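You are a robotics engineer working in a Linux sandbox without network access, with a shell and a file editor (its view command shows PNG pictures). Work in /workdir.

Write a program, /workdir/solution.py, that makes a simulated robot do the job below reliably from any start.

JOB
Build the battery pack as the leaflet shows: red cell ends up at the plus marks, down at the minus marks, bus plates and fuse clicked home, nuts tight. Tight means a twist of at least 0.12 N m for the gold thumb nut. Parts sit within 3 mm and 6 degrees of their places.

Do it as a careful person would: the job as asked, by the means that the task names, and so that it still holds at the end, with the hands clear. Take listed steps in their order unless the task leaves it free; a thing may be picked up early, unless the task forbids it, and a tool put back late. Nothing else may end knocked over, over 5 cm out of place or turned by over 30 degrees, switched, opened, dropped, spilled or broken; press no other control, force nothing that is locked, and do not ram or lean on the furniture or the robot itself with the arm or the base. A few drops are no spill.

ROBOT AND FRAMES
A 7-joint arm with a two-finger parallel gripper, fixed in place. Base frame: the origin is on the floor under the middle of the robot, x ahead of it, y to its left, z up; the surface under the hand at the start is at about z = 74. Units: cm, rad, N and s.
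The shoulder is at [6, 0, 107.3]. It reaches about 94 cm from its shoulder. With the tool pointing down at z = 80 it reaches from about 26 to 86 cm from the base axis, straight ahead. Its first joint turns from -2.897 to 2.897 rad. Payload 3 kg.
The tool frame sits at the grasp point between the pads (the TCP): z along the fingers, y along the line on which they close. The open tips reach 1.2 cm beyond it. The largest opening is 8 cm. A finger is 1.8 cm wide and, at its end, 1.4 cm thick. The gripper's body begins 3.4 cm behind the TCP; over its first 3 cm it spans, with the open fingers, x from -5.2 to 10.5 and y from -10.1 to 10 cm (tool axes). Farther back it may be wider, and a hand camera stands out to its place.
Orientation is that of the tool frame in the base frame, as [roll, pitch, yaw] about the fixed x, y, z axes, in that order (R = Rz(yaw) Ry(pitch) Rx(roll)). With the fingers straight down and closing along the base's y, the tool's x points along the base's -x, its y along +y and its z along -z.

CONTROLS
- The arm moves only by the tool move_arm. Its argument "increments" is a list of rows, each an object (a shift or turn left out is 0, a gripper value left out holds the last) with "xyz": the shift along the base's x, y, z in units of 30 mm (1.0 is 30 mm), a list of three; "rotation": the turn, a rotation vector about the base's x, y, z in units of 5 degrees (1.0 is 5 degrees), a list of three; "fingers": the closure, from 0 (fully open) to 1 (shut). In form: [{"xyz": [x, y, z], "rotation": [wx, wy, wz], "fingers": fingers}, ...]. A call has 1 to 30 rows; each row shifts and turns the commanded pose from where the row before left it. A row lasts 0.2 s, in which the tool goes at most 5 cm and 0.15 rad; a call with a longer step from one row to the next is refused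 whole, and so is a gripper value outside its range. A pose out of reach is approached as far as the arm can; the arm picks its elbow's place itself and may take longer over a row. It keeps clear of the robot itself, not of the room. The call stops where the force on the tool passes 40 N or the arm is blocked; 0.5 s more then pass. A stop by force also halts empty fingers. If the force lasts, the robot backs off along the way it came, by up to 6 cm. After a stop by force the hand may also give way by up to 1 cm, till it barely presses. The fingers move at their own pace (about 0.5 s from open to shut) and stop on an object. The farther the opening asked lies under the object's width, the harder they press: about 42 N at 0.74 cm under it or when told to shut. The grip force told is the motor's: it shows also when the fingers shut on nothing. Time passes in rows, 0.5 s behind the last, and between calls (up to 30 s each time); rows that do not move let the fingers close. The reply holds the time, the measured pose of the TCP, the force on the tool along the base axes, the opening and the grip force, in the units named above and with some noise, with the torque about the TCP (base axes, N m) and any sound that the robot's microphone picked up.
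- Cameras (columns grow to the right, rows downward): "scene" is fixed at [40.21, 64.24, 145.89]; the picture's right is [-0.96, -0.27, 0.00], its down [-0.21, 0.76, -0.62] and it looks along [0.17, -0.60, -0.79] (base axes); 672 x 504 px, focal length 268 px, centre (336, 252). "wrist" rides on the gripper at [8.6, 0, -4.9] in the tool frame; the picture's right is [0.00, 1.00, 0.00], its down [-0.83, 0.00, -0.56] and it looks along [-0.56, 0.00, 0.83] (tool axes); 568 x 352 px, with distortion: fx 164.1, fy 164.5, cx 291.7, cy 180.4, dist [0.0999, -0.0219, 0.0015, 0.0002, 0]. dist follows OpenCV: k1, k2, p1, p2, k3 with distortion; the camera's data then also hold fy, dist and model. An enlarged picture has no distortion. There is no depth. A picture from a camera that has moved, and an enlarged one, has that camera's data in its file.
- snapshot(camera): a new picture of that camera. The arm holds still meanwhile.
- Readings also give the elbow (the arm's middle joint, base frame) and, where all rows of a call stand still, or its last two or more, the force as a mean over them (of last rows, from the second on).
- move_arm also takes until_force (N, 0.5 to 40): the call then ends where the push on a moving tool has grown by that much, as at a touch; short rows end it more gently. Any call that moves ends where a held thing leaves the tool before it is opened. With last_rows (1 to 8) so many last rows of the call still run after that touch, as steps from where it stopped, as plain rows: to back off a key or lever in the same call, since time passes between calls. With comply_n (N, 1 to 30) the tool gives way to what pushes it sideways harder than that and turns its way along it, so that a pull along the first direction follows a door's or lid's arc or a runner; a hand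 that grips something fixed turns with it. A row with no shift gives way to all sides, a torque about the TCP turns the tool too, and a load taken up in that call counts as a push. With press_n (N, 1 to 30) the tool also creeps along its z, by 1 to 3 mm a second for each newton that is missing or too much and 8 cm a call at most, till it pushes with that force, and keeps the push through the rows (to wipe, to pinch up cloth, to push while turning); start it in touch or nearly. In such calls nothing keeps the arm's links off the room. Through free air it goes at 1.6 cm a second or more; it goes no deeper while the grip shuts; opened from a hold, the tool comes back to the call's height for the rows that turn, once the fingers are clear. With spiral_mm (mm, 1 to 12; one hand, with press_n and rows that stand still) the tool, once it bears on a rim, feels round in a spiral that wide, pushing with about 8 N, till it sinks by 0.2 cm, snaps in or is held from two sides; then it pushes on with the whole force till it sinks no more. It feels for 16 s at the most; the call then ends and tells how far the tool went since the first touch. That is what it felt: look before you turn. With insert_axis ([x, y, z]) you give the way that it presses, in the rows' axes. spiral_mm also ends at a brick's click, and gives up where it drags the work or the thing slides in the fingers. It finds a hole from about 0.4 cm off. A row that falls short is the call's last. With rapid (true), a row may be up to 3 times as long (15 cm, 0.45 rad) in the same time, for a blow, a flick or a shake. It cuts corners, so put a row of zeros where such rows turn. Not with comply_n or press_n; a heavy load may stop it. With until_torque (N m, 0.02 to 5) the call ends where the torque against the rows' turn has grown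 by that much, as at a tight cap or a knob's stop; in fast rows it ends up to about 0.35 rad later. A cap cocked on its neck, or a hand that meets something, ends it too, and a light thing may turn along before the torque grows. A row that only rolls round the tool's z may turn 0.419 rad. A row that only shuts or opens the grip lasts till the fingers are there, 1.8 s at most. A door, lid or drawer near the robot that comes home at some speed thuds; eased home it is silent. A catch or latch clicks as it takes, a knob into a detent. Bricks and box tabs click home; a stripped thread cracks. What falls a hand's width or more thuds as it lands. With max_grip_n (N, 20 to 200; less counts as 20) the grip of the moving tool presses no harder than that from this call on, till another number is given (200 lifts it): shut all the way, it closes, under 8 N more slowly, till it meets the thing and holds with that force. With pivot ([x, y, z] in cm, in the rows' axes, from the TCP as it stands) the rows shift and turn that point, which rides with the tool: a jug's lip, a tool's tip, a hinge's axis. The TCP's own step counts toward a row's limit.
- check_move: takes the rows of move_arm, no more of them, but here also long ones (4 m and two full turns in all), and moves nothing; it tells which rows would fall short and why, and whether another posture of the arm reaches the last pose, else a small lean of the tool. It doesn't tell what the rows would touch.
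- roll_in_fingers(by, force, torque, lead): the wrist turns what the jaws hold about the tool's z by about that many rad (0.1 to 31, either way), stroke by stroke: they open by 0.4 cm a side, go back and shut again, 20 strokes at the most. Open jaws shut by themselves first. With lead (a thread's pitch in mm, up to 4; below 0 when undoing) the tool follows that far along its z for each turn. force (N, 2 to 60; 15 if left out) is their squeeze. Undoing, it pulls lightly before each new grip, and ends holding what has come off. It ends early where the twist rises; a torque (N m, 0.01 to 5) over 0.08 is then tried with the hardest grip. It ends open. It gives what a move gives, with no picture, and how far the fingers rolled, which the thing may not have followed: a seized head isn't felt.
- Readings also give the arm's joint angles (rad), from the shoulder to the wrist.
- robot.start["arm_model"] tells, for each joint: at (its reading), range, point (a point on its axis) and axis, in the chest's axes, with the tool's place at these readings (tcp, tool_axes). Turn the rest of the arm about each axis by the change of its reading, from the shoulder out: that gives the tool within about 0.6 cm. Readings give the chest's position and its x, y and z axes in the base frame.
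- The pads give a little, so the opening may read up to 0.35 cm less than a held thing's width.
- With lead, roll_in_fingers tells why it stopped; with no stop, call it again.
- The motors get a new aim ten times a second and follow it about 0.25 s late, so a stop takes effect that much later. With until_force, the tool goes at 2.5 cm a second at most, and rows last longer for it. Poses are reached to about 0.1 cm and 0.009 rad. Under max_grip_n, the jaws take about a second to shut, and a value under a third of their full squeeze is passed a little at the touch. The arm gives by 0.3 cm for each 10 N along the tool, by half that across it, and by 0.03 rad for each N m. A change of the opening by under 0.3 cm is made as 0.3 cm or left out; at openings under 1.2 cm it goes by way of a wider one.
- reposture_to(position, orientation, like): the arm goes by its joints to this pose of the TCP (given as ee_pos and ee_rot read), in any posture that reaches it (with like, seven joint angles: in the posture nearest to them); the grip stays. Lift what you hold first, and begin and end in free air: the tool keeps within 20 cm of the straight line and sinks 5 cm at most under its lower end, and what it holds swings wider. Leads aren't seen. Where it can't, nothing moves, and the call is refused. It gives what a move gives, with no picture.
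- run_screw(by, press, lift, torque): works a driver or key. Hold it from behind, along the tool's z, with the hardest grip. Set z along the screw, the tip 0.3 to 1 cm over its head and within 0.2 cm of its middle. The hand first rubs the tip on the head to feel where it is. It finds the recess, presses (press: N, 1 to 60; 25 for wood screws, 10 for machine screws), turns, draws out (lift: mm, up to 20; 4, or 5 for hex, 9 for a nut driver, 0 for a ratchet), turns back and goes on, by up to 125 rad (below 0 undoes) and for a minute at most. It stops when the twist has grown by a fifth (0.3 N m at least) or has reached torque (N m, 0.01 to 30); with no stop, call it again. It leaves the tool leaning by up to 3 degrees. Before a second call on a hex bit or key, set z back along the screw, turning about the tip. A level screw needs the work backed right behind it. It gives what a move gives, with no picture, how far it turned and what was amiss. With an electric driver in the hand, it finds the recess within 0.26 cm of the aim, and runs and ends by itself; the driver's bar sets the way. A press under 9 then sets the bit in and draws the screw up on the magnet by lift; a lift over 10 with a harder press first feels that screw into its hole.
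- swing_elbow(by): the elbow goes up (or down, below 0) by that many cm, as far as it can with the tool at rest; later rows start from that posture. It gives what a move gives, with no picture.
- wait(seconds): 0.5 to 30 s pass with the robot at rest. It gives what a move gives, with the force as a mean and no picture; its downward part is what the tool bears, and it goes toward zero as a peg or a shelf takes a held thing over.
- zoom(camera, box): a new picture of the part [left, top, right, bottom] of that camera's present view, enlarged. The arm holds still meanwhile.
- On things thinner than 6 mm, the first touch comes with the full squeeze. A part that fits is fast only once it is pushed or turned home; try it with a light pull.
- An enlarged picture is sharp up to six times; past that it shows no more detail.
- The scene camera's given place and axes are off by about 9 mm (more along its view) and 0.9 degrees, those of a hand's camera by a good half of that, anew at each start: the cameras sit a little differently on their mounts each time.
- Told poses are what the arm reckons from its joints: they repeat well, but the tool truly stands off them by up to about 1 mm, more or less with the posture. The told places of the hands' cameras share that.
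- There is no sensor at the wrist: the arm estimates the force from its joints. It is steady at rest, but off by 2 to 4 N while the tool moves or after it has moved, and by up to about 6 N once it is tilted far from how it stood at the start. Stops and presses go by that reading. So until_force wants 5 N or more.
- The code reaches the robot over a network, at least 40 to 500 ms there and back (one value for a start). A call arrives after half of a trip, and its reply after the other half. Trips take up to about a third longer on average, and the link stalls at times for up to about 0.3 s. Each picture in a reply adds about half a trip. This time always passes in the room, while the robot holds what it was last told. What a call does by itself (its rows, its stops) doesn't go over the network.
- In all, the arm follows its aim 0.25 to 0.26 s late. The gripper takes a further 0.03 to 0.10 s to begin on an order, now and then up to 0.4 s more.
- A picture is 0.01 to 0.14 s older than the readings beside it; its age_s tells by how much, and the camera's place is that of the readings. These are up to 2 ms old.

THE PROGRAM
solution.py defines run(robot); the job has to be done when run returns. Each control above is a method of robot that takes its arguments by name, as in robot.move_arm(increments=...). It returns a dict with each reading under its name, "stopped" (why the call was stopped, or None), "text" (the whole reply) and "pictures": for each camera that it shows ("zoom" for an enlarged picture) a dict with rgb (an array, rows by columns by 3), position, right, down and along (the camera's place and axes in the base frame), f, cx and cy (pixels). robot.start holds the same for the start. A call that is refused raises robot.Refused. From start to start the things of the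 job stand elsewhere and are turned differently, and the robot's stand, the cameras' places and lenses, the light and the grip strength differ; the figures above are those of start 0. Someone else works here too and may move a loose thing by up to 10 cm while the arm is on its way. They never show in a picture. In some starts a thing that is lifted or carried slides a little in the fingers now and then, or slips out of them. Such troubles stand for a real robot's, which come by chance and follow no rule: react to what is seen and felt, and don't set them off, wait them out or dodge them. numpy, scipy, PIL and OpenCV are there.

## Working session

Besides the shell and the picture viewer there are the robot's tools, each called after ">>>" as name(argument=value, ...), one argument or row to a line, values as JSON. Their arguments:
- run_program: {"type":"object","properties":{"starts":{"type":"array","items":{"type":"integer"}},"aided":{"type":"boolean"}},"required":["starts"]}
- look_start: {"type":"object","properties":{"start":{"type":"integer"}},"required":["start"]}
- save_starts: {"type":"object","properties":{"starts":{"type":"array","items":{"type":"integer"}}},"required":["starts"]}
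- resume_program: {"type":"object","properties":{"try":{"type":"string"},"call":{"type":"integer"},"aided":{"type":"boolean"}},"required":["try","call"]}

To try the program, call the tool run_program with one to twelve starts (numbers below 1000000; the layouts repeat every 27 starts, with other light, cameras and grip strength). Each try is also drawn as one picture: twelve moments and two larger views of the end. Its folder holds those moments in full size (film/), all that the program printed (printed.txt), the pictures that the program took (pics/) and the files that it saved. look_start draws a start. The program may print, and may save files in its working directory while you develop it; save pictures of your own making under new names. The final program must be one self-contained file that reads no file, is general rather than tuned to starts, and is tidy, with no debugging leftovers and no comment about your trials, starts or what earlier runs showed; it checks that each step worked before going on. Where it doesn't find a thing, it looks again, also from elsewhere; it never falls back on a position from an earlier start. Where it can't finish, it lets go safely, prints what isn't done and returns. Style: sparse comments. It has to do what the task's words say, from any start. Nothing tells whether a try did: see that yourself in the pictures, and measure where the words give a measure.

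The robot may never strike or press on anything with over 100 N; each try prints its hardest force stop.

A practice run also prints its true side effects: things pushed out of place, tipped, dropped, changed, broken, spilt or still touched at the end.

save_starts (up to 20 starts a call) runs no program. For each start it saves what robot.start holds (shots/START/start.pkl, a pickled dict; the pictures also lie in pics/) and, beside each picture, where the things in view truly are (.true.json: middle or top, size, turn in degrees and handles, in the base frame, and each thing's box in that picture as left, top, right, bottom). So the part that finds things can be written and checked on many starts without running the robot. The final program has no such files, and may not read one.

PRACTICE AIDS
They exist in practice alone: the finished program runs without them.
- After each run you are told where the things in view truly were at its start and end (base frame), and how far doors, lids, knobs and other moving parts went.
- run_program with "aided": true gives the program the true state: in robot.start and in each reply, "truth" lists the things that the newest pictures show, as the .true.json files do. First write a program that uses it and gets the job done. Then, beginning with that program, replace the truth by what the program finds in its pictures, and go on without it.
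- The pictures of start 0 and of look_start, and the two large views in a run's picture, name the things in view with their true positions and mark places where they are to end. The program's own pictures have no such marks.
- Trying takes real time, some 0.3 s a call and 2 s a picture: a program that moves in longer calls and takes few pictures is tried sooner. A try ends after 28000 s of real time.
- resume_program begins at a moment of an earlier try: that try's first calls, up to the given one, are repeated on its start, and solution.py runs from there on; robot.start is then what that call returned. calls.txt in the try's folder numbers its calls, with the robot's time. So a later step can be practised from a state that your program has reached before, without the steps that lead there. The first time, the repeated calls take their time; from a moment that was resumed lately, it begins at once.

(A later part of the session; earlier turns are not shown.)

```bash
cd /workdir && cat src/d_plan.py src/e_arm.py
```

```text
# ---------------------------------------------------------------- the hand and its room

DOWN = spin(y=PI)
TIP = 1.22
SHOULDER = np.array([6.0, 0.0, 107.3])
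CAMERA = np.array([[0, -0.8275, -0.5615, 8.6], [1, 0, 0, 0], [0, -0.5615, 0.8275, -4.9], [0, 0, 0, 1]])


def side_profile(xz, hy):
    return Solid([(x, s * hy, z) for x, z in xz for s in (-1, 1)])


def skin(solid, step):
    """Points all over a solid's surface."""
    points = []
    for a, b, c in solid.corners[ConvexHull(solid.corners).simplices]:
        n = int(2 * max(norm(b - a), norm(c - a), norm(c - b)) / step) + 2
        i, j = np.triu_indices(n)
        points.append(a + np.outer(i, b - a) / (n - 1) + np.outer(n - 1 - j, c - a) / (n - 1))
    points = np.vstack([solid.corners, *points])
    return points[np.unique((points / step).round(), axis=0, return_index=True)[1]]


FINGER = [Solid(np.vstack([level(rect(0, 0.7, 0.89, 0.7), TIP), level(rect(0, 0.77, 0.92, 0.77), -0.8)])),
          Solid(np.vstack([level(rect(0, 1.05, 0.92, 0.5), -0.8), level(rect(0, 2.1, 1.1, 0.7), -3.4)]))]
FINGER_SKIN = np.vstack([skin(FINGER[0], 0.25), skin(FINGER[1], 0.4)])
BODY_SKIN = np.vstack([
    skin(prism(rect(0, 0, 2.3, 10.2), -10.5, -3.4), 0.8),
    skin(prism(rect(-3.7, 0, 1.5, 1.9), -10.5, -4.6), 0.6),
    skin(side_profile([(7, -5.2), (9.3, -4.5), (10.9, -6.2), (9.5, -9), (7, -8)], 1.8), 0.6),
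    skin(side_profile([(7.5, -7), (9.5, -9), (4, -13.5), (2, -10.5)], 1.0), 0.8),
    skin(prism(ring(0, 0, 7), -32, -10.5), 2.0)])


def fingers(T, opening):
    solids = [Solid((s.corners + (0, opening / 2, 0)) * (1, side, 1)) for s in FINGER for side in (-1, 1)]
    return Thing(Shape("fingers", solids, [], []), T)


def tool(xyz, yaw, lean=0.0):
    """Fingers down, closing square to yaw; a positive lean raises the camera's side."""
    return pose(xyz, (0, 0, yaw)) @ spin(y=lean) @ DOWN


def to_polar(T):
    """Radius, azimuth, height, wrist turn and tilt vector: a pose in terms that blend well."""
    x, y, z = T[:3, 3] - SHOULDER * (1, 1, 0)
    azimuth = np.arctan2(y, x)
    T = spin(z=-azimuth) @ T
    axis = np.cross(-UP, T[:3, 2])
    lean = axis / (norm(axis) + 1e-12) * np.arccos(np.clip(-T[2, 2], -1, 1))
    turn = heading((pose(turn=-lean) @ T @ DOWN)[:2, 0])
    return np.array([np.hypot(x, y), azimuth, z, (turn + 0.75 * PI) % (2 * PI) - 0.75 * PI, *lean[:2]])


def from_polar(p):
    radius, azimuth, z, turn, *lean = p
    return shift(*SHOULDER[:2]) @ spin(z=azimuth) @ pose((radius, 0, z), (*lean, 0)) @ spin(z=turn) @ DOWN


def strain(T):
    """The cost of a pose for the arm; infinite where it is out of reach."""
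    radius, _, _, turn, *lean = to_polar(T)
    z = T[:3, 2]
    arm = T[:3, 3] - 22.0 * z - SHOULDER
    across = arm - (arm @ z) * z
    stretch = norm(arm - 8.8 * across / norm(across))
    if stretch > 70.7 or stretch < 24 or radius < 28 or not -1.85 < turn < 3.4 or norm(lean) > 1.15:
        return np.inf
    return 0.35 * max(stretch - 67, 0) + 0.12 * abs(turn - 0.5) + 1.5 * norm(lean) + 1.5 * max(lean[1], 0)


class Room:
    """A height map of what stands on the bench."""
    CELL_SIZE, HALF = 0.125, 480
    MARGINS, COSTS = (0.12, 0.3, 0.6, 1.2), (2.5, 1.0, 0.3, 0.0)

    def __init__(self, centre, things):
        self.bench = centre[2]
        self.origin = centre[:2] - self.HALF * self.CELL_SIZE
        height = np.zeros((2 * self.HALF,) * 2, np.float32)
        for thing in things:
            for solid in thing.shape.solids:
                corners = place(thing.T, solid.corners)
                lo, hi = self.index(corners[:, :2].min(0)), self.index(corners[:, :2].max(0)) + 1
                planes = solid.planes @ inv(thing.T)
                x, y = (self.origin[k] + np.arange(lo[k], hi[k]) * self.CELL_SIZE for k in (0, 1))
                top = np.full((len(x), len(y)), corners[:, 2].max())
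                for a, b, c, d in planes[planes[:, 2] > 0.1]:
                    top = np.minimum(top, -(a * x[:, None] + b * y + d) / c)
                mask = np.zeros(top.shape, np.uint8)
                cv2.fillConvexPoly(mask, cv2.convexHull((self.index(corners[:, :2]) - lo)[:, ::-1].astype(np.int32)), 1)
                patch = height[lo[0]:hi[0], lo[1]:hi[1]]
                np.maximum(patch, top * mask, out=patch, casting="unsafe")
        self.maps = []
        for margin in self.MARGINS:
            size = 2 * round(margin / self.CELL_SIZE) + 1
            self.maps.append(cv2.dilate(height, cv2.getStructuringElement(cv2.MORPH_ELLIPSE, (size, size))))

    def index(self, xy):
        return np.clip(((xy - self.origin) / self.CELL_SIZE).round().astype(int), 0, 2 * self.HALF - 1)

    def grade(self, points):
        """How many of the margins the points keep."""
        i, j = self.index(points[:, :2]).T
        for k, (margin, height) in enumerate(zip(self.MARGINS, self.maps)):
            if (points[:, 2] < height[i, j] + min(margin, 0.6) * 0.6).any():
                return k
        return len(self.MARGINS)

    def cost(self, T, width, opening):
        """The cost of the hand at a pose, its fingers going from one opening to another."""
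        total = strain(T)
        if total == np.inf:
            return total
        tips = place(T, np.vstack([(FINGER_SKIN + (0, w / 2, 0)) * (1, s, 1) for w in {width, opening} for s in (-1, 1)]))
        grade = self.grade(tips)
        if grade == 0 or tips[:, 2].min() < self.bench:
            return np.inf
        body = place(T, BODY_SKIN)
        body_grade = self.grade(body)
        if body_grade < 2 or body[:, 2].min() < self.bench + 0.45:
            return np.inf
        return total + self.COSTS[grade - 1] * 0.6 + self.COSTS[body_grade - 1] * 1.5

    def route(self, start, goal, opening, load):
        """Poses up, across and down that keep the hand and its load clear; None without a way."""
        a, b = to_polar(start), to_polar(goal)
        points = np.vstack([BODY_SKIN, load] + [(FINGER_SKIN + (0, opening / 2, 0)) * (1, s, 1) for s in (-1, 1)])
        turn = norm((b - a)[3:]) + abs((b - a)[1])
        count = int(apart(start, goal) + 10 * turn) + 2
        lowest = self.bench + (8.6 if apart(start, goal) > 3 or turn > 0.25 else 0)
        for z in max(a[2], b[2]) + np.array([0, 1, 2, 3, 4.5, 6, 8, 10, 12, 15, 18, 22, 28]):
            across = [from_polar(np.r_[p[:2], z, p[3:]]) for p in np.linspace(a, b, count)]
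            swept = (place(T, points) for T in across)
            if all(P[:, 2].min() > lowest and self.grade(P) == len(self.MARGINS) for P in swept):
                return [start, *across, goal]
        return None


@dataclass(eq=False)
class Grasp:
    T: np.ndarray
    width: float
    opening: float
    held: np.ndarray        # the thing in the tool's frame
    cost: float


def holds(thing):
    """Where a thing can be pinched: centre, yaw, width, height of the tips, cost."""
    T, shape = thing.T, thing.shape
    foot, top = thing.corners[:, 2].min(), thing.corners[:, 2].max()
    along, axis = heading(T[:2, 0]), heading(T[:2, 2])
    all_round = np.arange(0, PI, PI / 12)
    if shape is CELL and standing(thing):
        return [(thing.middle, yaw, 2.08, top - depth, cost) for yaw in all_round for depth, cost in ((2.5, 0), (1.6, 0.6))]
    if shape is CELL:
        centres = [(place(T, (0, 0, s)), s) for s in (-2.6, -1.9, -1, 0, 1, 1.9, 2.6)]
        across = [(c, axis, 2.08, c[2] - 0.88 + up, 0.1 * abs(s) + 2 * up) for c, s in centres for up in (0, 0.4)]
        return across + [(thing.middle, axis + PI / 2, 7.0, foot + up, 4 + up) for up in (0.3, 0.7)]
    if shape is NUT and standing(thing):
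        return [(thing.middle, yaw, 1.64, foot + up, up) for yaw in all_round for up in (0.15, 0.4)]
    if shape is NUT:
        return [(place(T, (0, 0, z)), axis, 1.64, foot + 0.12, 0.5 * z) for z in (0.7, 1.3)]
    if shape is PLATE:
        return [(thing.middle, along + k * PI / 2, 1.48, foot + up, up) for k in (0, 1) for up in (0.36, 0.6)]
    if shape is FUSE:
        ways = [(1.35, axis, 2.86, 0), (1.7, axis, 2.86, 0.8), (0.4, axis + PI / 2, 3.3, 3)]
        return [(place(T, (0, 0, z)), yaw, width, foot + up, cost + 4 * up)
                for z, yaw, width, cost in ways for up in (0.08, 0.32)]
    across = [(place(T, (x, 0, 0)), along, 5.27, foot + (0.45 if shape is LID else 0.2), 0.4 * abs(x))
              for x in (0, -1.5, 1.5, -3, 3, -4.2, 4.2)]
    if shape is LID:
        return across + [(place(T, (0.1, 0, 0)), along + PI / 2, 5.8, foot + 1.95, 1.5)]
    return across + [(thing.middle, along + PI / 2, 5.56, foot + 1.3, 4)]


PLAYS = (1.3, 0), (0.7, 0.5), (0.35, 1.5)       # how much wider than a part the fingers open, and the cost


def grasps(thing, room):
    """The feasible grasps of a thing, best first."""
    lying = not standing(thing)
    leans = (0, -10, 10, -20, 20, -29, 30) + ((40, 47, 54) if lying or thing.shape is CELL else ())
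    # The jaws square up a flat-sided thing that they meet a little askew.
    skews = (0, -0.25, 0.25, -0.5, 0.5) if thing.shape in (PLATE, FUSE) else (0,) if thing.shape.fold == 0 else (0, -0.25, 0.25)
    found = []
    for (centre, yaw, width, tips, cost), side, lean in product(holds(thing), (0, PI), np.radians(leans)):
        z = tips + TIP * np.cos(lean) + 0.89 * abs(np.sin(lean))
        held = inv(tool((*centre[:2], z), yaw + side, lean)) @ thing.T
        for skew in skews:
            T = tool((*centre[:2], z), yaw + side + skew, lean)
            span = width * np.cos(skew) + 1.8 * abs(np.sin(skew)) + (width > 5) * abs(skew)
            costs = [(room.cost(T, width, span + play) + extra, span + play) for play, extra in PLAYS]
            total, opening = min(costs)
            if total < np.inf:
                found.append(Grasp(T, width, min(opening, 8.0), held, total + cost + 8 * abs(skew)))
                if skew == 0:
                    break
    return sorted(found, key=lambda g: g.cost)


def turned(T, fold):
    """The poses that look alike for a thing of this symmetry."""
    count = fold or 24
    return [T @ spin(z=2 * PI * k / count) for k in range(count)]


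RELEASE = 0.7


def landings(grasp, goals, room):
    """For goals (pose, cost) of a held thing: cost, pose of the tool and goal, best first."""
    found = []
    for goal, cost in goals:
        T = goal @ inv(grasp.held)
        if T[2, 2] < -0.4 and abs(T[2, 1]) < 0.14:
            found.append((cost + room.cost(T, grasp.width, grasp.width + RELEASE), T, goal))
    return sorted((f for f in found if f[0] < np.inf), key=lambda f: f[0])


def plans(choices, goals, room):
    """Pairs of grasp and landing, best first."""
    found, best = [], np.inf
    for grasp in choices:
        if grasp.cost > best + 1 or len(found) > 15:
            break
        for cost, T, goal in landings(grasp, goals, room)[:2]:
            found.append((grasp.cost + cost, grasp, T, goal))
            best = min(best, grasp.cost + cost)
    return sorted(found, key=lambda f: f[0])


# ---------------------------------------------------------------- the arm

BENCH_Z = 74.0
HIGH = BENCH_Z + 34
PLAIN = -0.3, 0, 2.4, 0, 1.05, 0        # the joints after the first, with the elbow up and the fingers down


class Setback(Exception):
    """A step went wrong; it may be tried again after a fresh look."""


class Arm:
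    def __init__(self, robot):
        self.robot = robot
        self.state = robot.start
        self.clicks = 0

    @property
    def T(self):
        return pose(self.state["ee_pos"], Rotation.from_euler("xyz", self.state["ee_rot"]).as_rotvec())

    @property
    def opening(self):
        return self.state["gripper_width"]

    def call(self, name, **arguments):
        self.state = getattr(self.robot, name)(**arguments)
        heard = [row for row in self.state["text"].splitlines() if row.startswith("heard")]
        self.clicks += any(word in row for row in heard for word in ("snap", "click"))
        stopped = self.state["stopped"] or ""
        DEBUG(name, self.state, arguments)
        if "left the tool" in stopped:
            raise Setback("the part left the fingers")
        return stopped

    @staticmethod
    def rows(poses):
        return [{"xyz": ((B - A)[:3, 3] / 3).tolist(), "rotation": (np.degrees(rotvec(B @ inv(A))) / 5).tolist()}
                for A, B in zip(poses, poses[1:])]

    @staticmethod
    def paced(poses, step, ease):
        """The way through the poses in steps of a row's length, eased in and out."""
        moves = [(B[:3, 3] - A[:3, 3], rotvec(B @ inv(A))) for A, B in zip(poses, poses[1:])]
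        run = np.r_[0, np.cumsum([max(norm(d) / step, norm(r) / 0.125, 1e-6) for d, r in moves])]
        sizes = np.ones(int(np.ceil(run[-1])))
        if ease and run[-1] > 0.5:
            sizes = np.r_[0.3, 0.6, sizes[1:], 0.6, 0.3]
        result = [poses[0]]
        for s in np.cumsum(sizes) / sizes.sum() * run[-1]:
            k = min(np.searchsorted(run, s, "right"), len(moves)) - 1
            share = (s - run[k]) / (run[k + 1] - run[k])
            T = pose(turn=share * moves[k][1]) @ poses[k]
            T[:3, 3] = poses[k][:3, 3] + share * moves[k][0]
            result.append(T)
        return result

    def follow(self, legs, step=3.5, **options):
        """Moves along each leg in turn. Returns why it stopped, if it did."""
        rows = [row for leg in legs for row in self.rows(self.paced(leg, step, not options))]
        size = int(np.ceil(len(rows) / np.ceil(len(rows) / 30)))
        for k in range(0, len(rows), size):
            stopped = self.call("move_arm", increments=rows[k:k + size], **options)
            if stopped:
                return stopped
        return ""

    def go(self, T, step=3.5):
        if self.follow([[self.T, T]], step):
            raise Setback("the arm was stopped")

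    def travel(self, route, step=3.5):
        if self.follow([route[:2], route[1:-1], route[-2:]], step):
            raise Setback("the arm was stopped")
        if norm((self.T - route[-1])[:3, 3]) > 1.5 or norm(rotvec(self.T @ inv(route[-1]))) > 0.08:
            raise Setback("the arm fell short")

    def reaches(self, route):
        poses = route[:1] + route[1:-1][::len(route) // 14 + 1] + route[-2:]
        return "would fall short" not in self.robot.check_move(increments=self.rows(poses))

    def straighten(self):
        """Brings the arm back to its plain posture, high over the bench."""
        self.follow([[self.T, shift(z=max(HIGH - self.T[2, 3], 0.1)) @ self.T]])
        azimuth = to_polar(self.T)[1]
        T = from_polar((45, azimuth, HIGH, 0, 0, 0))
        try:
            self.call("reposture_to", position=T[:3, 3].tolist(), like=[azimuth, *PLAIN],
                      orientation=Rotation.from_matrix(T[:3, :3]).as_euler("xyz").tolist())
        except self.robot.Refused as refusal:
            print(refusal)

    @property
    def twisted(self):
        return abs(self.state["joint angles"][2]) > 0.7

    def settle(self, T, tolerance=0.04):
        for k in range(6):
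            now = self.T
            off, turn = (T - now)[:3, 3], rotvec(T @ inv(now))
            if norm(off[:2]) < tolerance and abs(off[2]) < 0.2 and norm(turn) < 0.15 * tolerance:
                return
            gain = 1.0 if norm(off) > 0.3 else 0.75
            aim = pose(turn=gain * turn) @ now
            aim[:3, 3] = now[:3, 3] + gain * off
            self.go(aim, 1.5)

    def rise(self, distance, step=2.0):
        self.go(shift(z=distance) @ self.T, step)

    def lower(self, z, force=8, step=0.4):
        """Goes straight down to a height or till it touches; tells whether it touched."""
        now = self.T
        return bool(self.follow([[now, shift(z=z - now[2, 3]) @ now]], step, until_force=force))

    def feel(self, force, reach):
        """Presses down and feels round for a hole."""
        self.call("move_arm", increments=[{}] * 3, press_n=force, spiral_mm=reach, insert_axis=[0, 0, -1])

    def grip(self, opening):
        self.call("move_arm", increments=[{"fingers": float(np.clip(1 - opening / 8, 0, 1))}])

    def picture(self, box):
        return self.robot.zoom(camera="wrist", box=[int(b) for b in box])["pictures"]["zoom"]
```

```bash
cd /workdir && cat src/f_job.py | head -420
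```

```text
# ---------------------------------------------------------------- the job

SEARCH_BOX, SURVEY_BOX = (100, 0, 480, 235), (112, 4, 472, 226)
STOCK = {CELL: 8, SPACER: 1, PLATE: 2, LID: 1, NUT: 2, FUSE: 1}


@dataclass(eq=False)
class Slot:
    """A place in the pack, in the holder's frame."""
    name: str
    shape: Shape
    T: np.ndarray
    entry: float            # how far above its seat the part first meets the pack
    tried: bool = False
    fast: bool = False      # clicked home or tight
    done: bool = False


def slots():
    """The places of the pack in the leaflet's order."""
    result = []
    for red_up in (True, False):
        for x, y in product(COLUMNS[not red_up::2], (1.25, -1.25)):
            T = shift(x, y, CELL_Z + 3.5) @ spin(x=0 if red_up else PI)
            result.append(Slot(f"red-{'up' if red_up else 'down'} cell at ({x}, {y})", CELL, T, RIM_Z - CELL_Z))
    result.append(Slot("spacer", SPACER, shift(z=SPACER_Z), POST_Z - SPACER_Z))
    result += [Slot(f"bus plate {k + 1}", PLATE, shift(x, 0, PLATE_Z), 0.6) for k, x in enumerate(PEGS)]
    result.append(Slot("lid", LID, shift(z=LID_Z), POST_Z - LID_Z))
    result += [Slot(f"nut {k + 1}", NUT, shift(x, 0, NUT_Z), POST_Z - NUT_Z) for k, x in enumerate(POSTS)]
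    result.append(Slot("fuse", FUSE, shift(SOCKET, 0, FUSE_Z), 1.25))
    return result


def faces(thing, T):
    """Whether a thing stands the same way up as the pose."""
    return thing.T[:3, 2] @ T[:3, 2] > 0.8


class Job:
    def __init__(self, robot):
        self.arm = Arm(robot)
        self.lens = robot.start["pictures"]["wrist"]
        self.mount = np.eye(4)
        self.wood = None
        self.holder = None
        self.slots = slots()
        self.fixtures, self.loose = [], []
        self.spots = []
        self.held = None        # the shape and grasp of what is in the fingers
        self.stale = True

    # -- what is known

    @property
    def bench(self):
        return self.holder.T[2, 3]

    def seat(self, slot):
        return self.holder.T @ slot.T

    def pack(self):
        return [self.holder] + [Thing(s.shape, self.seat(s)) for s in self.slots if s.done]

    def things(self, without=None):
        return [t for t in self.pack() + self.fixtures + self.loose if t is not without]

    def neighbours(self, thing):
        return [t for t in self.things(thing) if t.shape.colours and apart(t.T, thing.T) < 22]

    def room(self, without=None):
        return Room(self.holder.T[:3, 3], self.things(without))

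    def hand(self):
        return fingers(self.arm.T, self.arm.opening)

    def in_hand(self):
        shape, grasp = self.held
        return Thing(shape, self.arm.T @ grasp.held)

    # -- moving about

    def route(self, start, goal, room, held):
        load = np.zeros((0, 3))
        if held:
            load = place(held[1].held, np.vstack([skin(s, 0.7) for s in held[0].solids]))
        return room.route(start, goal, self.arm.opening, load)

    def travel(self, goal, room=None):
        room = room or self.room()
        route = self.route(self.arm.T, goal, room, self.held)
        if route and not self.held and not self.arm.reaches(route):
            self.arm.straighten()
            route = self.route(self.arm.T, goal, room, None)
        if route is None:
            raise Setback("no free way for the hand")
        self.arm.travel(route, 3.0 if self.held else 4.0)

    # -- looking

    def view(self, box):
        view = View(self.arm.picture(box), self.wood, self.mount)
        view.explain(self.hand())
        return view

    def zoom(self, points, pad):
        """An enlarged picture of some points and what is round them."""
        q = place(inv(self.arm.T @ CAMERA @ self.mount), points)
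        q = (q[:, None] + level(ring(0, 0, pad, 8), 0)).reshape(-1, 3)
        xy = q[:, :2] / np.maximum(q[:, 2:], 1)
        r2 = np.minimum((xy ** 2).sum(1, keepdims=True), 2.5)
        k1, k2 = self.lens["dist"][:2]
        uv = xy * (1 + k1 * r2 + k2 * r2 ** 2) * self.lens["f"] + (self.lens["cx"], self.lens["cy"])
        size = np.array(self.lens["rgb"].shape[1::-1])
        half = size * np.clip((np.ptp(uv, axis=0) / size).max(), 1 / 5, 0.75) / 2
        middle = np.clip((uv.min(0) + uv.max(0)) / 2, half, size - half)
        return self.view(np.r_[middle - half, middle + half])

    def look_at(self, thing, like, others, distance):
        """Goes to a pose, turned much like a given one, with a clear view of a thing."""
        room = self.room()
        points = thing.middle + 0.8 * (thing.corners - thing.middle)
        points = points[points[:, 2] > thing.middle[2] - 0.5]
        options = []
        for yaw, lean, far in product(np.arange(12) * PI / 6, (0, -0.3, -0.55, 0.3), (distance, distance + 5)):
            T = tool(thing.middle, heading(-like[:2, 0]) + yaw, lean) @ shift(0.8, 0, -far)
            eye = place(T, CAMERA[:3, 3])
            steep = np.arctan2(norm((eye - thing.middle)[:2]), eye[2] - thing.middle[2])
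            cost = strain(T) + norm(rotvec(T @ inv(like))) + 12 * max(0.4 - steep, 0) + 0.1 * far
            if cost < np.inf:
                options.append((cost, T, eye))
        best = (np.inf, None)
        for cost, T, eye in sorted(options, key=lambda o: o[0]):
            if cost < best[0] and room.cost(T, 8, 8) < np.inf:
                best = min(best, (cost + 8 * hidden(points, eye, others, 0.1).mean(), T), key=lambda b: b[0])
        if best[1] is None:
            raise Setback(f"no place to look at the {thing.shape.name} from")
        self.travel(best[1], room)
        return self.zoom(thing.corners, 1.5)

    def find_holder(self):
        """Sweeps the bench for the holder, then calibrates the camera on it."""
        arm = self.arm
        arm.grip(8)
        scene = arm.robot.start["pictures"]["scene"]
        ahead = scene["position"] + scene["along"] * (BENCH_Z - scene["position"][2]) / scene["along"][2]
        first = heading(ahead[:2] - SHOULDER[:2])
        for radius, turn in product((46, 58), (0, 0.6, -0.6, 1.2, -1.2, 1.8, -1.8)):
            if abs(first + turn) > 2:
                continue
            self.glide(from_polar((radius, first + turn, HIGH, 0, 0, 0)))
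            picture = arm.picture(SEARCH_BOX)
            self.wood = wood_colour(picture["rgb"])
            if self.wood is not None:
                self.holder = find_holder(View(picture, self.wood, self.mount), BENCH_Z)
                if self.holder and self.calibrate():
                    return True
        return False

    def glide(self, goal):
        """A move well above the bench."""
        a, b = to_polar(self.arm.T), to_polar(goal)
        across = [from_polar(np.r_[p[:2], max(a[2], b[2]), p[3:]]) for p in np.linspace(a, b, 12)]
        self.arm.travel([self.arm.T, *across, goal], 4.0)

    def calibrate(self):
        views = []
        ahead = heading(self.holder.T[:2, 3] - SHOULDER[:2])
        for turn, side in ((0, 7), (0, -7), (-1.4, 0), (1.57, 0), (3.0, 0)):
            T = tool(self.holder.T[:3, 3] + 19 * UP, ahead + turn) @ shift(y=side)
            self.glide(T)
            views.append(self.zoom(place(self.holder.T, level(rect(0, 0, 7, 2.7), 4)), 3.5))
        result = calibrate(self.holder, views)
        if result is None:
            return False
        mount, holder, jig = result
        red = plus_columns(holder, views) > 0.3
        if red[1]:
            holder.T, red = holder.T @ spin(z=PI), red[::-1]
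        if list(red) != [True, False, True, False]:
            return False
        self.mount, self.holder, self.fixtures = mount, holder, [jig]
        self.wood = np.median([w for w in (self.wood, *(v.wood for v in views)) if w is not None], axis=0)
        self.touch_post()
        return True

    def touch_post(self):
        """Ties the heights that the camera sees to those that the fingers feel."""
        arm = self.arm
        tip = place(self.holder.T, (POSTS[0], 0, POST_Z))
        arm.grip(0)
        self.glide(tool(tip + (TIP + 2) * UP, heading(tip[:2] - SHOULDER[:2])) @ shift(y=0.5))
        if arm.lower(tip[2] + TIP - 1.5, 6, 0.15):
            error = arm.T[2, 3] + 0.03 - TIP - tip[2]
            DEBUG("touch", error)
            self.mount = inv(CAMERA) @ shift(z=-error) @ CAMERA @ self.mount
            for thing in (self.holder, *self.fixtures):
                thing.T = shift(z=error) @ thing.T
        arm.rise(4)

    def survey(self, wide=False):
        """Finds all that is not yet in the pack."""
        centre = self.holder.T[:3, 3]
        ahead = self.holder.T[:3, 1] * np.sign(self.holder.T[:2, 1] @ (centre - SHOULDER)[:2])
        frame = pose(centre, (0, 0, heading(ahead)))
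        sides = (-45, -27, -9, 9, 27, 45) if wide else (-27, -9, 9, 27)
        if self.arm.twisted:
            self.arm.straighten()
        self.arm.grip(8)
        views = []
        for k, u in enumerate((-15, -3, 9)):
            for v in sides[::(-1) ** k]:
                for back in range(0, 30, 3):
                    T = tool(place(frame, (u - back, v, 23 + 2 * wide)), heading(ahead) + 0.3 * wide)
                    if strain(T) < np.inf:
                        self.travel(T)
                        views.append(self.view(SURVEY_BOX))
                        break
        self.read_survey(views, frame, wide)

    def read_survey(self, views, frame, wide):
        ahead = frame[:3, 0]
        grid = bench_grid(frame, (-28, 36), (-58, 58) if wide else (-44, 44), 0.35)
        bare = np.uint8(sum(v.colours(grid) == WOOD for v in views) > 1)
        shut = np.zeros(grid.shape[:2], np.uint8)
        self.fixtures = [t for t in self.fixtures if t.shape in (JIG, TRAY, STAND)]
        for blob in backdrop(views, grid, ahead):
            foot = cv2.convexHull(grid[blob][:, :2].astype(np.float32))[:, 0]
            top = [level(foot + 15 * ahead[:2] + s * frame[:2, 1], self.bench + 30) for s in (-3, 3)]
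            wall = Solid(np.vstack([level(foot, self.bench), level(foot, self.bench + 1), *top]))
            self.fixtures.append(Thing(Shape("leaflet", [wall], [], []), np.eye(4)))
            shut |= cv2.dilate(np.uint8(blob), np.ones((5, 5)))
        self.loose = []
        for thing, view in product(self.things(), views):
            if thing.shape.colours:
                view.explain(thing, thing.shape.colours + [RED] * (thing is self.holder))
        for group in ((TRAY,), (CELL,), (LID,), (PLATE, FUSE), (SPACER,), (STAND,), (NUT,)):
            counts = {s: STOCK.get(s, 1) - sum(t.shape is s for t in self.things()) for s in group}
            known = [t for t in self.things() if t.shape.colours]
            for thing in detect({s: n for s, n in counts.items() if n > 0}, views, grid, known, shut > 0):
                (self.loose if thing.shape in STOCK else self.fixtures).append(thing)
        clear = cv2.distanceTransform(np.pad(bare, 1), cv2.DIST_L2, 5)[1:-1, 1:-1] * 0.35
        self.spots = [(grid[i, j], clear[i, j]) for i, j in np.argwhere(clear > 3.5) if i % 9 == 0 and j % 9 == 0]
        self.stale = False
        DEBUG("survey", self, views)

    def relook(self, thing, like):
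        """Checks from close by that a loose thing is where it was, and refines its pose."""
        self.arm.grip(8)
        others = self.neighbours(thing)
        view = self.look_at(thing, like, others, 9 + 0.8 * thing.shape.radius)
        for other in others:
            view.explain(other, other.shape.colours)
        others.append(self.hand())
        guesses = [colour_search(thing, [view], (0.8, 0.8, 0, 0, 0, 0.15)), thing]
        if thing.shape is NUT:
            grid = bench_grid(shift(*thing.middle[:2], self.bench), (-3, 3), (-3, 3), 0.2)
            guesses += [t for t, _ in candidates(NUT, [view], grid, 1, others)]
        fits = [refine(t, [view], resting_spread(thing, False), others, reaches=(9, 6, 4, 3, 2)) for t in guesses]
        fitted, support = max(fits, key=lambda fit: fit[1])
        DEBUG("relook", view, fitted, support, colour_merit(fitted, [view]), thing, others)
        if support < 0.45 or colour_merit(fitted, [view]) <= 0:
            raise Setback(f"the {thing.shape.name} is no longer where it was seen")
        thing.T = fitted.T

    def still_there(self, thing):
        """A last look at a thing from just above it."""
        view = self.zoom(thing.corners, 0.7)
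        others = [self.hand()] + self.neighbours(thing)
        if len(view.edge_samples(thing, others)) < 25:
            return True
        fitted, support = refine(thing, [view], resting_spread(thing, False), others, reaches=(16, 10, 6, 4, 3, 2))
        DEBUG("near", view, fitted, support, colours_agree(thing, view, others), thing, others)
        return apart(fitted.T, thing.T) < 0.4 and support > 0.35 and (support > 0.6 or colours_agree(thing, view, others))

    def measure_held(self):
        """Finds how the part really sits in the fingers."""
        shape, grasp = self.held
        T, thing = self.arm.T, self.in_hand()
        if abs(self.arm.opening - grasp.width + 0.08) > 0.4:
            raise Setback(f"the {shape.name} is not properly in the fingers")
        view = self.zoom(thing.corners, 0.7)
        others = [self.hand()] + self.neighbours(thing)
        points, colours = probes_of(thing)
        shown = (colours != AROUND) & (view.colours(points) != KNOWN) & ~hidden(points, view.eye, others[1:], 0.1)
        # A part that slides does so downward, or it swings about the line between the pads.
        frame = pose(T[:3, 3], (0, 0, heading(T[:2, 1]) - PI / 2))
        guesses = [thing]
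        for reach in (0, 0.6) if shown.any() else ():
            step = hunt(lambda P, s: EVIDENCE[colours[shown], view.colours(P)].sum(1) - 3 * abs(s).sum(1),
                        points[shown], frame, (reach, 0, 0.9, 0, 0.35, 0))
            guesses.append(Thing(shape, moved(thing.T, frame, step)))
        wide, fits = (20, 14, 9, 6, 4, 3, 2), []
        for guess, reaches, across in product(guesses, (wide[3:], wide), (0, 0.02)):
            fit = refine(guess, [view], (across, 0.01, 0.1, 0.005, 0.02, 0.005), others, frame, reaches)
            strayed = abs((fit[0].middle - thing.middle) @ frame[:3, 0]) * (shape not in (SPACER, LID))
            fits.append((fit[1] - min(1.5 * strayed, 0.2) - 0.03 * (guess is not thing), *fit))
        _, fitted, support = max(fits, key=lambda fit: fit[0])
        for _ in range(8):
            if support < 0.6:
                step = RANDOM.uniform(-1, 1, 6) * (0.3, 0, 0.4, 0, 0.3, 0)
                guess = Thing(shape, moved(fitted.T, frame, step))
                fit = refine(guess, [view], (0.02, 0.01, 0.1, 0.005, 0.02, 0.005), others, frame, wide)
                fitted, support = max((fitted, support), fit, key=lambda fit: fit[1])
        DEBUG("held", view, fitted, support, T, grasp, others)
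        if support > 0.55:
            grasp.held = inv(T) @ fitted.T
        return support > 0.55

    def view_pack(self, turn):
        """A picture of the pack from one side, and what may hide it there."""
        self.arm.grip(8)
        azimuth = heading(self.holder.T[:2, 3] - SHOULDER[:2])
        across = self.holder.T[:3, 1] * np.sign(np.cos(heading(self.holder.T[:2, 1]) - azimuth))
        self.travel(tool(place(self.holder.T, (0, 0, 19)), heading(across) + turn) @ shift(x=1.5))
        view = self.zoom(place(self.holder.T, np.vstack([level(rect(0, 0, 7, 2.7), z) for z in (2, 12)])), 0.8)
        return view, [self.hand()] + [t for t in self.loose if apart(t.T, self.holder.T) < 15]

    def inspect(self, slot):
        """Looks at the pack and updates its pose. Returns how high the slot's part sits, if it is there."""
        for turn in (0, 0.9, -0.9):
            view, others = self.view_pack(turn)
            pack = Thing(joined(self.pack(), self.holder.T), self.holder.T)
            part = Thing(slot.shape, self.seat(slot))
            pack, support = refine(pack, [view], (0.1, 0.1, 0, 0, 0, 0.02), others + [part])
            DEBUG("pack", view, pack, support, self.holder, others)
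            if support > 0.5:
                self.holder.T = pack.T
            others += self.pack()
            seat, fits = self.seat(slot), []
            if slot.shape is CELL:
                foot = pose(seat[:3, 3] - 3.5 * UP)
                fits.append(refine(Thing(CELL, seat), [view], (0.01, 0.01, 0, 0.02, 0.02, 0), others, foot, (9, 6, 4, 3, 2)))
            else:
                play = (0.01, 0.01, 0.2, 0.01, 0.01, 0.02 * (slot.shape.fold > 0))
                for height in np.arange(0, slot.entry + 0.1, 0.3):
                    fits.append(refine(Thing(slot.shape, shift(z=height) @ seat), [view], play, others))
            fits = [(t, s) for t, s in fits if apart(t.T, seat) < 0.3 and colours_agree(t, view, others)] or fits[:1]
            found, support = max(fits, key=lambda fit: fit[1] - 0.03 * (fit[0].T - seat)[2, 3])
            DEBUG("part", view, found, support, (found.T - seat)[:3, 3], others, colours_agree(found, view, others))
            if support > 0.6 and apart(found.T, seat) < 0.3 and colours_agree(found, view, others):
                return found.T[2, 3] - seat[2, 3]
        return None

    # -- handling

    def goals(self, slot):
        """Poses at which the slot's part may be let go, with their costs."""
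        goals = [(T, 0) for T in turned(self.seat(slot), slot.shape.fold)]
        if slot.shape is CELL:
            goals += [(shift(z=1.85) @ T, 3) for T, _ in goals]
        if slot.shape is FUSE:
            goals += [(shift(z=0.45) @ T, 1) for T, _ in goals]
        if slot.shape is NUT:
            goals = [(shift(z=0.45) @ T, 0) for T, _ in goals]
        return goals

    def resting_places(self, thing, rest):
        """Poses on bare bench for a thing, with their costs."""
        scored = []
        for spot, clear in self.spots:
            gaps = [norm((t.corners - spot)[:, :2], axis=1).min() for t in self.things(thing)]
            gap = min(clear + 2, *gaps) - thing.shape.radius * (thing.shape is not CELL)
            radius = norm((spot - SHOULDER)[:2])
            if gap > 3 and clear > thing.shape.radius:
                scored.append((0.03 * norm(spot - thing.middle) + 0.35 * max(11 - gap, 0) + 0.12 * max(abs(radius - 52) - 8, 0), spot))
        chosen = []
        for cost, spot in sorted(scored, key=lambda s: s[0]):
            if len(chosen) < 3 and all(norm(spot - other) > 8 for _, other in chosen):
                chosen.append((cost, spot))
        square = heading(self.holder.T[:2, 0])
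        upright = thing.shape.fold == 0 and abs(rest[2, 2]) > 0.5
        rolls = turned(rest, 0) if standing(thing) and not upright and thing.shape.fold == 0 else [rest]
        tips = (0, -0.33, 0.33) if thing.shape is NUT else (0,)
        return [(pose(spot + 1.5 * abs(tip) * UP, (0, 0, square + k * PI / 6)) @ spin(y=tip) @ roll,
                 cost + 6 * abs(tip) + (0 if upright else 1.5 * (k % 3 > 0)))
                for (cost, spot), k, roll, tip in product(chosen, range(12), rolls, tips)]

    def choose(self, thing, goals, room):
        """The best grasp and landing that the arm can really reach."""
        choices = grasps(thing, room)
        for cost, grasp, T, goal in plans(choices, goals, room)[:8]:
            there = self.route(self.arm.T, grasp.T, room, None)
            onward = self.route(grasp.T, T, room, (thing.shape, grasp))
            if there and onward and self.arm.reaches(there) and self.arm.reaches(there[:-2:6] + there[-2:] + onward[1:]):
                return cost, grasp, T, goal
        return None

    def pick(self, thing, goals):
        """Picks a thing up for one of the goals; returns that goal."""
        arm, room = self.arm, self.room(thing)
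        if arm.twisted:
            arm.straighten()
        plan = self.choose(thing, goals, room)
        for _ in range(2):
            if plan:
                self.relook(thing, plan[1].T)
                plan = self.choose(thing, goals, room)
            if plan is None:
                return None
            _, grasp, _, goal = plan
            DEBUG("plan", thing, plan)
            near = shift(z=max(thing.corners[:, 2].max() - grasp.T[2, 3] + TIP + 0.3, 0) + 0.7) @ grasp.T
            arm.grip(grasp.opening)
            self.travel(near, room)
            arm.settle(near, 0.1)
            if self.still_there(thing):
                break
            arm.rise(3)
        else:
            raise Setback(f"the {thing.shape.name} is not between the fingers")
        if arm.lower(grasp.T[2, 3]):
            if arm.T[2, 3] > grasp.T[2, 3] + 0.35:
                raise Setback(f"the fingers met something above the {thing.shape.name}")
            arm.rise(0.1)
        now = arm.T
        arm.grip(0)
        self.loose.remove(thing)
        if abs(arm.opening - grasp.width + 0.08) > 0.4:
```

```bash
cd /workdir && cat src/f_job.py | tail -n +421; cat dev/debug.py
```

```text
            arm.grip(grasp.opening)
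            raise Setback(f"the fingers did not close on the {thing.shape.name}")
        grasp.held = inv(grasp.T) @ shift(z=grasp.T[2, 3] - now[2, 3]) @ grasp.T @ grasp.held
        self.held = thing.shape, grasp
        arm.rise(2.2, 0.8)
        self.measure_held()
        return goal

    def line_up(self, goal, height, room):
        """Brings the held part to a height over its goal, and corrects for how it sits."""
        arm, (shape, grasp) = self.arm, self.held
        hover = max(height + 0.8, np.ptp(place(goal, shape.corners)[:, 2]) + 0.8)
        T = goal @ inv(grasp.held)
        for _ in range(3):
            self.travel(shift(z=hover) @ T, room)
            before = self.in_hand().corners
            if not self.measure_held():
                raise Setback(f"can't make out the {shape.name} in the fingers")
            T = goal @ inv(grasp.held)
            if room.cost(shift(z=height) @ T, grasp.width, grasp.width) == np.inf:
                raise Setback(f"the {shape.name} has turned too far in the fingers")
            if abs(self.in_hand().corners - before).max() < 0.5:
                break
        arm.settle(shift(z=hover) @ T, 0.1)
        if arm.lower(T[2, 3] + height, 9, 0.5):
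            raise Setback(f"something is in the way of the {shape.name}")
        arm.settle(shift(z=height) @ T)
        return T

    def let_go(self, rise=3.0):
        self.arm.grip(self.held[1].width + RELEASE)
        self.held = None
        self.arm.rise(rise, 1.2)

    def put_down(self, goal):
        shape, room = self.held[0], self.room()
        T = self.line_up(goal, 1.0, room)
        if not self.arm.lower(T[2, 3] - 0.5, 6, 0.25) or self.arm.T[2, 3] > T[2, 3] + 0.6:
            raise Setback(f"the {shape.name} did not come to rest as expected")
        self.arm.rise(0.05)
        thing = Thing(shape, goal)
        self.let_go(max(thing.corners[:, 2].max() - T[2, 3], 0) + 2.5)
        self.loose.append(thing)
        self.stale |= shape is NUT

    def move_aside(self, thing, wanted):
        """Puts a thing on bare bench: the wanted way up if it can, else as it is or on its side."""
        rests = sorted(thing.shape.rests, key=lambda rest: abs(rest[2, 2] - wanted[2, 2]))
        for rest in rests[:2]:
            goal = self.pick(thing, self.resting_places(thing, rest))
            if goal is not None:
                self.put_down(goal)
                return True
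        return False

    def blockers(self, thing):
        """The fewest loose things that stand in the way of grasping a thing."""
        centre = self.holder.T[:3, 3]
        rooms = [(t, Room(centre, [t])) for t in self.neighbours(thing) if t in self.loose]
        options = [(grasp.cost, [t for t, room in rooms if room.cost(grasp.T, grasp.width, grasp.opening) == np.inf])
                   for grasp in grasps(thing, Room(centre, self.pack() + self.fixtures))[:40]]
        return min(options, key=lambda o: o[0] + 3 * len(o[1]), default=(0, []))[1]

    def free(self, thing, wanted, depth=2):
        """Moves a thing aside, or else one that is in the way of it."""
        return self.move_aside(thing, wanted) or depth and any(self.free(t, t.T, depth - 1) for t in self.blockers(thing))

    def insert(self, slot, goal):
        """Lowers the held part into its place; feels for the way in where it meets a rim."""
        arm = self.arm
        short = goal[2, 3] - self.seat(slot)[2, 3]
        enough = {CELL: slot.entry - 0.6, PLATE: 0.3, NUT: 0.68, FUSE: 0.8}.get(slot.shape, 0.35)
        slot.tried = True
        for _ in range(4):
            T = self.line_up(goal, slot.entry - short + 0.6, self.room())
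            seat = T[2, 3] - short
            arm.lower(T[2, 3] if short and slot.shape is not NUT else seat - 0.4, 8, 0.25)
            if arm.T[2, 3] - seat > enough:
                DEBUG("blocked", arm.T[2, 3] - seat)
                arm.feel(10, 3)
                if arm.T[2, 3] - seat > enough:
                    arm.lower(T[2, 3], 12, 0.25)
            if arm.T[2, 3] - seat <= enough:
                break
            arm.rise(seat + slot.entry + 0.6 - arm.T[2, 3], 1.0)
        else:
            raise Setback(f"the {slot.shape.name} does not go in")
        DEBUG("in", arm.T[2, 3] - seat)
        if slot.shape is NUT:
            return self.tighten(slot)
        if slot.shape in (PLATE, FUSE) and not short:
            clicks = arm.clicks
            arm.lower(seat - 0.6, 26, 0.1)
            DEBUG("pressed", arm.T[2, 3] - seat)
            slot.fast = arm.clicks > clicks
            arm.rise(0.05)
        self.let_go()

    def over(self, slot, height):
        """The best upright pose of the hand over a slot."""
        room, seat = self.room(), self.seat(slot)
        poses = [tool(seat[:3, 3] + height * UP, heading(seat[:2, 0]) + k * PI / 2) for k in range(4)]
        return min(poses, key=lambda T: room.cost(T, self.arm.opening, self.arm.opening) + abs(to_polar(T)[3] - 0.5))

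    def press_home(self, slot):
        arm = self.arm
        top = slot.shape.corners[:, 2].max() + TIP
        T = self.over(slot, top + slot.entry + 1)
        self.travel(shift(z=1.5) @ T)
        arm.grip(0)
        arm.settle(T, 0.1)
        clicks = arm.clicks
        arm.lower(self.seat(slot)[2, 3] + top - 0.8, 32, 0.15)
        slot.fast = arm.clicks > clicks or arm.T[2, 3] < self.seat(slot)[2, 3] + top + 0.1
        DEBUG("pressed home", arm.T[2, 3] - self.seat(slot)[2, 3] - top)
        arm.rise(3)

    def tighten(self, slot):
        arm = self.arm
        T = self.over(slot, 0.5 + 0.3 + TIP)
        if not self.held or tilt(arm.T @ DOWN) > 0.03:
            if self.held:
                self.let_go(2)
            arm.grip(3)
            self.travel(shift(z=2) @ T)
            arm.settle(shift(z=2) @ T)
            arm.lower(T[2, 3])
        self.held = None
        for _ in range(5):
            arm.call("roll_in_fingers", by=31, force=15, torque=0.2, lead=0.8)
            text = arm.state["text"]
            if "rose to the torque" in text or "hold nothing" in text:
                break
        DEBUG("tight", arm.T[2, 3] - self.seat(slot)[2, 3] - TIP)
        arm.grip(3)
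        arm.rise(3)
        slot.fast = "rose to the torque" in text

    def finish(self, slot):
        """Checks that the slot's part is in its place, and makes it fast where it is not yet."""
        for _ in range(3):
            height = self.inspect(slot)
            if height is None:
                return False
            if height < 0.25 and (slot.fast or slot.shape not in (PLATE, NUT, FUSE)):
                slot.done = True
                return True
            (self.tighten if slot.shape is NUT else self.press_home)(slot)
        raise Setback("it does not go home")

    def fill(self, slot):
        """One go at a slot: fetches a part for it and fits it, or makes one fit to be fetched."""
        if slot.tried and self.finish(slot):
            return
        slot.tried = slot.fast = False
        if self.stale:
            self.survey()
        if not any(t.shape is slot.shape for t in self.loose):
            self.survey(wide=True)
        seat = self.seat(slot)
        parts = sorted((t for t in self.loose if t.shape is slot.shape), key=lambda t: apart(t.T, seat))
        if not parts:
            raise Setback(f"no {slot.shape.name} in sight")
        ready = [t for t in parts if faces(t, seat) or slot.shape is not CELL]
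        for thing in ready:
            goal = self.pick(thing, self.goals(slot))
            if goal is not None:
                self.insert(slot, goal)
                if not self.finish(slot):
                    raise Setback("it is not in its place")
                return
        for thing in ready + sorted((t for t in parts if t not in ready), key=standing):
            if self.free(thing, seat):
                return
        raise Setback(f"no way to take hold of a {slot.shape.name}")

    def recover(self):
        """Gets the hand empty and clear after a setback."""
        arm = self.arm
        try:
            if self.held and arm.opening > 0.4:
                thing = self.in_hand()
                arm.rise(max(self.bench + 12 - thing.corners[:, 2].min(), 0.5))
                rest = min(thing.shape.rests, key=lambda rest: abs(rest[2, 2] - thing.T[2, 2]))
                options = landings(self.held[1], self.resting_places(thing, rest), self.room())
                if options:
                    self.travel(shift(z=1.5) @ options[0][1])
                arm.lower(self.bench)
        except Setback as setback:
            print(setback)
        self.stale, self.held = True, None
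        arm.grip(arm.opening + RELEASE)
        arm.follow([[arm.T, shift(z=max(self.bench + 16 - arm.T[2, 3], 1)) @ arm.T]], 2.0)

    def awkward(self):
        """A part that will be hard to fetch once the pack has grown, and the way up that it needs."""
        cells = [t for t in self.loose if t.shape is CELL]
        for thing in cells:
            if not standing(thing):
                yield thing, spin(x=0 if sum(t.T[2, 2] > 0.8 for t in cells) < 4 else PI)
        for thing in [t for t in self.loose if t not in cells]:
            k = max(k for k, slot in enumerate(self.slots) if slot.shape is thing.shape)
            pack = [self.holder] + [Thing(s.shape, self.seat(s)) for s in self.slots[:k]]
            later = [t for t in self.loose if t is not thing and any(t.shape is s.shape for s in self.slots[k:])]
            choices = grasps(thing, Room(self.holder.T[:3, 3], pack + self.fixtures + later))
            if not choices or choices[0].cost > 6:
                yield thing, thing.T

    def prepare(self):
        """While the holder is still low, stands up lying cells and moves parts out of tight corners."""
        for _ in range(12):
            try:
                if self.stale:
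                    self.survey()
                if not any(self.free(thing, wanted) for thing, wanted in self.awkward()):
                    return
            except Setback as setback:
                print(setback)
                self.recover()

    def assemble(self):
        for slot in self.slots:
            DEBUG("slot", self, slot)
            for _ in range(8):
                try:
                    if not slot.done:
                        self.fill(slot)
                except Setback as setback:
                    print(f"{slot.name}: {setback}")
                    self.recover()
            if not slot.done:
                return


def run(robot):
    job = Job(robot)
    if job.find_holder():
        job.prepare()
        job.assemble()
    left = [slot.name for slot in job.slots if not slot.done]
    print("Not done: " + "; ".join(left) if left else "The pack is built.")


_N = [0, 0.0, 999]
import builtins as _b
def _log(*a):
    with open("log.txt", "a") as f: _b.print(*a, file=f)
def print(*a):
    _b.print(f"[{_N[1]:.0f}]", *a); _log("!!!", *a)
def _draw(view, things, others=()):
    im = np.ascontiguousarray(((view.image / 16) ** 2 - 4).clip(0, 255).astype(np.uint8)[:, :, ::-1])
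    for t in things:
        if not t.shape.edges: continue
        E = view.edge_samples(t, list(others) + [o for o in things if o is not t and o.shape.edges])
        _, _, off, found = view.match(t.T, E, 3)
        for p, ok in zip(view.project(place(t.T, E[:, :3])), found & (abs(off) < 1.6)):
            cv2.circle(im, tuple(np.int32(p * 16)), 14, (255, 255, 0) if ok else (255, 0, 255), -1, cv2.LINE_AA, 4)
    return im[::-1, ::-1]
def _save(tag, im):
    _N[0] += 1; name = f"d{_N[0]:03d}_{tag}.jpg"; cv2.imwrite(name, im, [cv2.IMWRITE_JPEG_QUALITY, 88]); return name[:4]
def _r(x, n=2): return np.round(np.asarray(x, float), n).tolist()
def _p(T): return f"{_r(T[:3, 3])} yaw {np.degrees(heading(T[:2, 0] if abs(T[2, 2]) > .7 else T[:2, 2])):.1f} tilt {np.degrees(tilt(T)):.1f}"
def _t(T): p = to_polar(T); return f"{_r(T[:3, 3], 1)} turn {np.degrees(p[3]):.0f} lean {np.degrees(np.arcsin(T[2, 0])):.0f}"
def DEBUG(tag, *a):
    if tag in ("move_arm", "roll_in_fingers", "reposture_to"):
        st, args = a; _N[1] = st["t"]; _N[2] = min(_N[2], st["elbow"][2])
        if tag == "reposture_to": _log("   [ reposture", st["joint angles"], "lowest elbow", _N[2])
        skip = ('t', 'ee_pos', 'ee_rot', 'force', 'mean force', 'torque', 'gripper_width', 'grasp_force', 'joint angles', 'elbow', 'chest position', 'chest axes', 'stops so far', "joints allow a turn about the tool's z of")
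        extra = [l[:150] for l in st['text'].split('\n') if l.split(':')[0] not in skip]
        extra = ["touch" if "changed by as much as was asked" in e else e for e in extra]
        if extra: _log(f"   [{st['t']:.0f}] z {st['ee_pos'][2]} w {st['gripper_width']} F {st['force']}", extra)
        return
    if tag == "slot":
        import pickle
        job, slot = a; k = job.slots.index(slot)
        pk = lambda t: (t.shape.name, t.T, [s.corners for s in t.shape.solids] if not t.shape.edges else None)
        pickle.dump(dict(k=k, mount=job.mount, wood=job.wood, lens=job.lens, holder=job.holder.T, fixtures=[pk(t) for t in job.fixtures],
                         loose=[pk(t) for t in job.loose], spots=job.spots, stale=job.stale), open(f"state{k}.pkl", "wb"))
        out = k, slot.name, _r(job.arm.state["joint angles"], 1), "t", job.arm.state["t"]
    elif tag == "survey":
        job, views = a; things = job.things()
        ims = [_draw(v, things) for v in views]; ims += [ims[0] * 0] * (-len(ims) % 4)
        name = _save(tag, np.vstack([np.hstack(ims[k:k + 4]) for k in range(0, len(ims), 4)]))
        out = name, "holder", _p(job.holder.T), "mount", _r(job.mount[:3, 3]), [t.shape.name for t in job.fixtures], [f"{t.shape.name}{_r(t.middle, 1)}t{np.degrees(tilt(t.T)):.0f}" for t in job.loose]
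    elif tag in ("relook", "near"):
        view, fitted, support, merit, thing, others = a
        out = _save(tag, _draw(view, [fitted], others)), fitted.shape.name, _p(fitted.T), "d", _r(fitted.middle - thing.middle), f"sup {support:.2f} col {merit:.2f}"
    elif tag == "held":
        view, fitted, support, T, grasp, others = a; new = inv(T) @ fitted.T; m = fitted.shape.middle
        out = _save(tag, _draw(view, [fitted], others)), "d", _r(place(new, m) - place(grasp.held, m)), _r(np.degrees(rotvec(new @ inv(grasp.held))), 1), f"sup {support:.2f}"
    elif tag == "pack":
        view, fitted, support, old, others = a; d = inv(old.T) @ fitted.T
        out = "d", _r(d[:3, 3]), _r(np.degrees(rotvec(d)[2])), f"sup {support:.2f}"
    elif tag == "part":
        view, found, support, off, others, agree = a
        out = _save(tag, _draw(view, [found], others)), _r(off), f"sup {support:.2f} tilt {np.degrees(tilt(found.T)):.1f}", agree
    elif tag == "plan":
        thing, (cost, grasp, T, goal) = a
        out = f"cost {grasp.cost:.1f}/{cost:.1f} w {grasp.width} open {grasp.opening:.1f}", _t(grasp.T), "->", _t(T)
    else:
        out = [_r(x) if isinstance(x, (float, np.ndarray)) else x for x in a]
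    _log(f"[{_N[1]:.0f}]", tag, *out)

import os as _os
if _os.path.exists("/workdir/dev/resume.txt"):
    def run(robot):
        import pickle
        d = pickle.load(open(open("/workdir/dev/resume.txt").read().strip(), "rb"))
        robot.start.setdefault("pictures", {})["wrist"] = d["lens"]
        job = Job(robot)
        names = {s.name: s for s in (JIG, TRAY, STAND, *STOCK)}
        up = lambda n, T, c: Thing(names[n] if c is None else Shape(n, [Solid(x) for x in c], [], []), T)
        job.mount, job.wood, job.holder, job.spots, job.stale = d["mount"], d["wood"], Thing(HOLDER, d["holder"]), d["spots"], d["stale"]
        job.fixtures, job.loose = [up(*t) for t in d["fixtures"]], [up(*t) for t in d["loose"]]
        for s in job.slots[:d["k"]]: s.done = True
        job.assemble()
        print([s.name for s in job.slots if not s.done])
```

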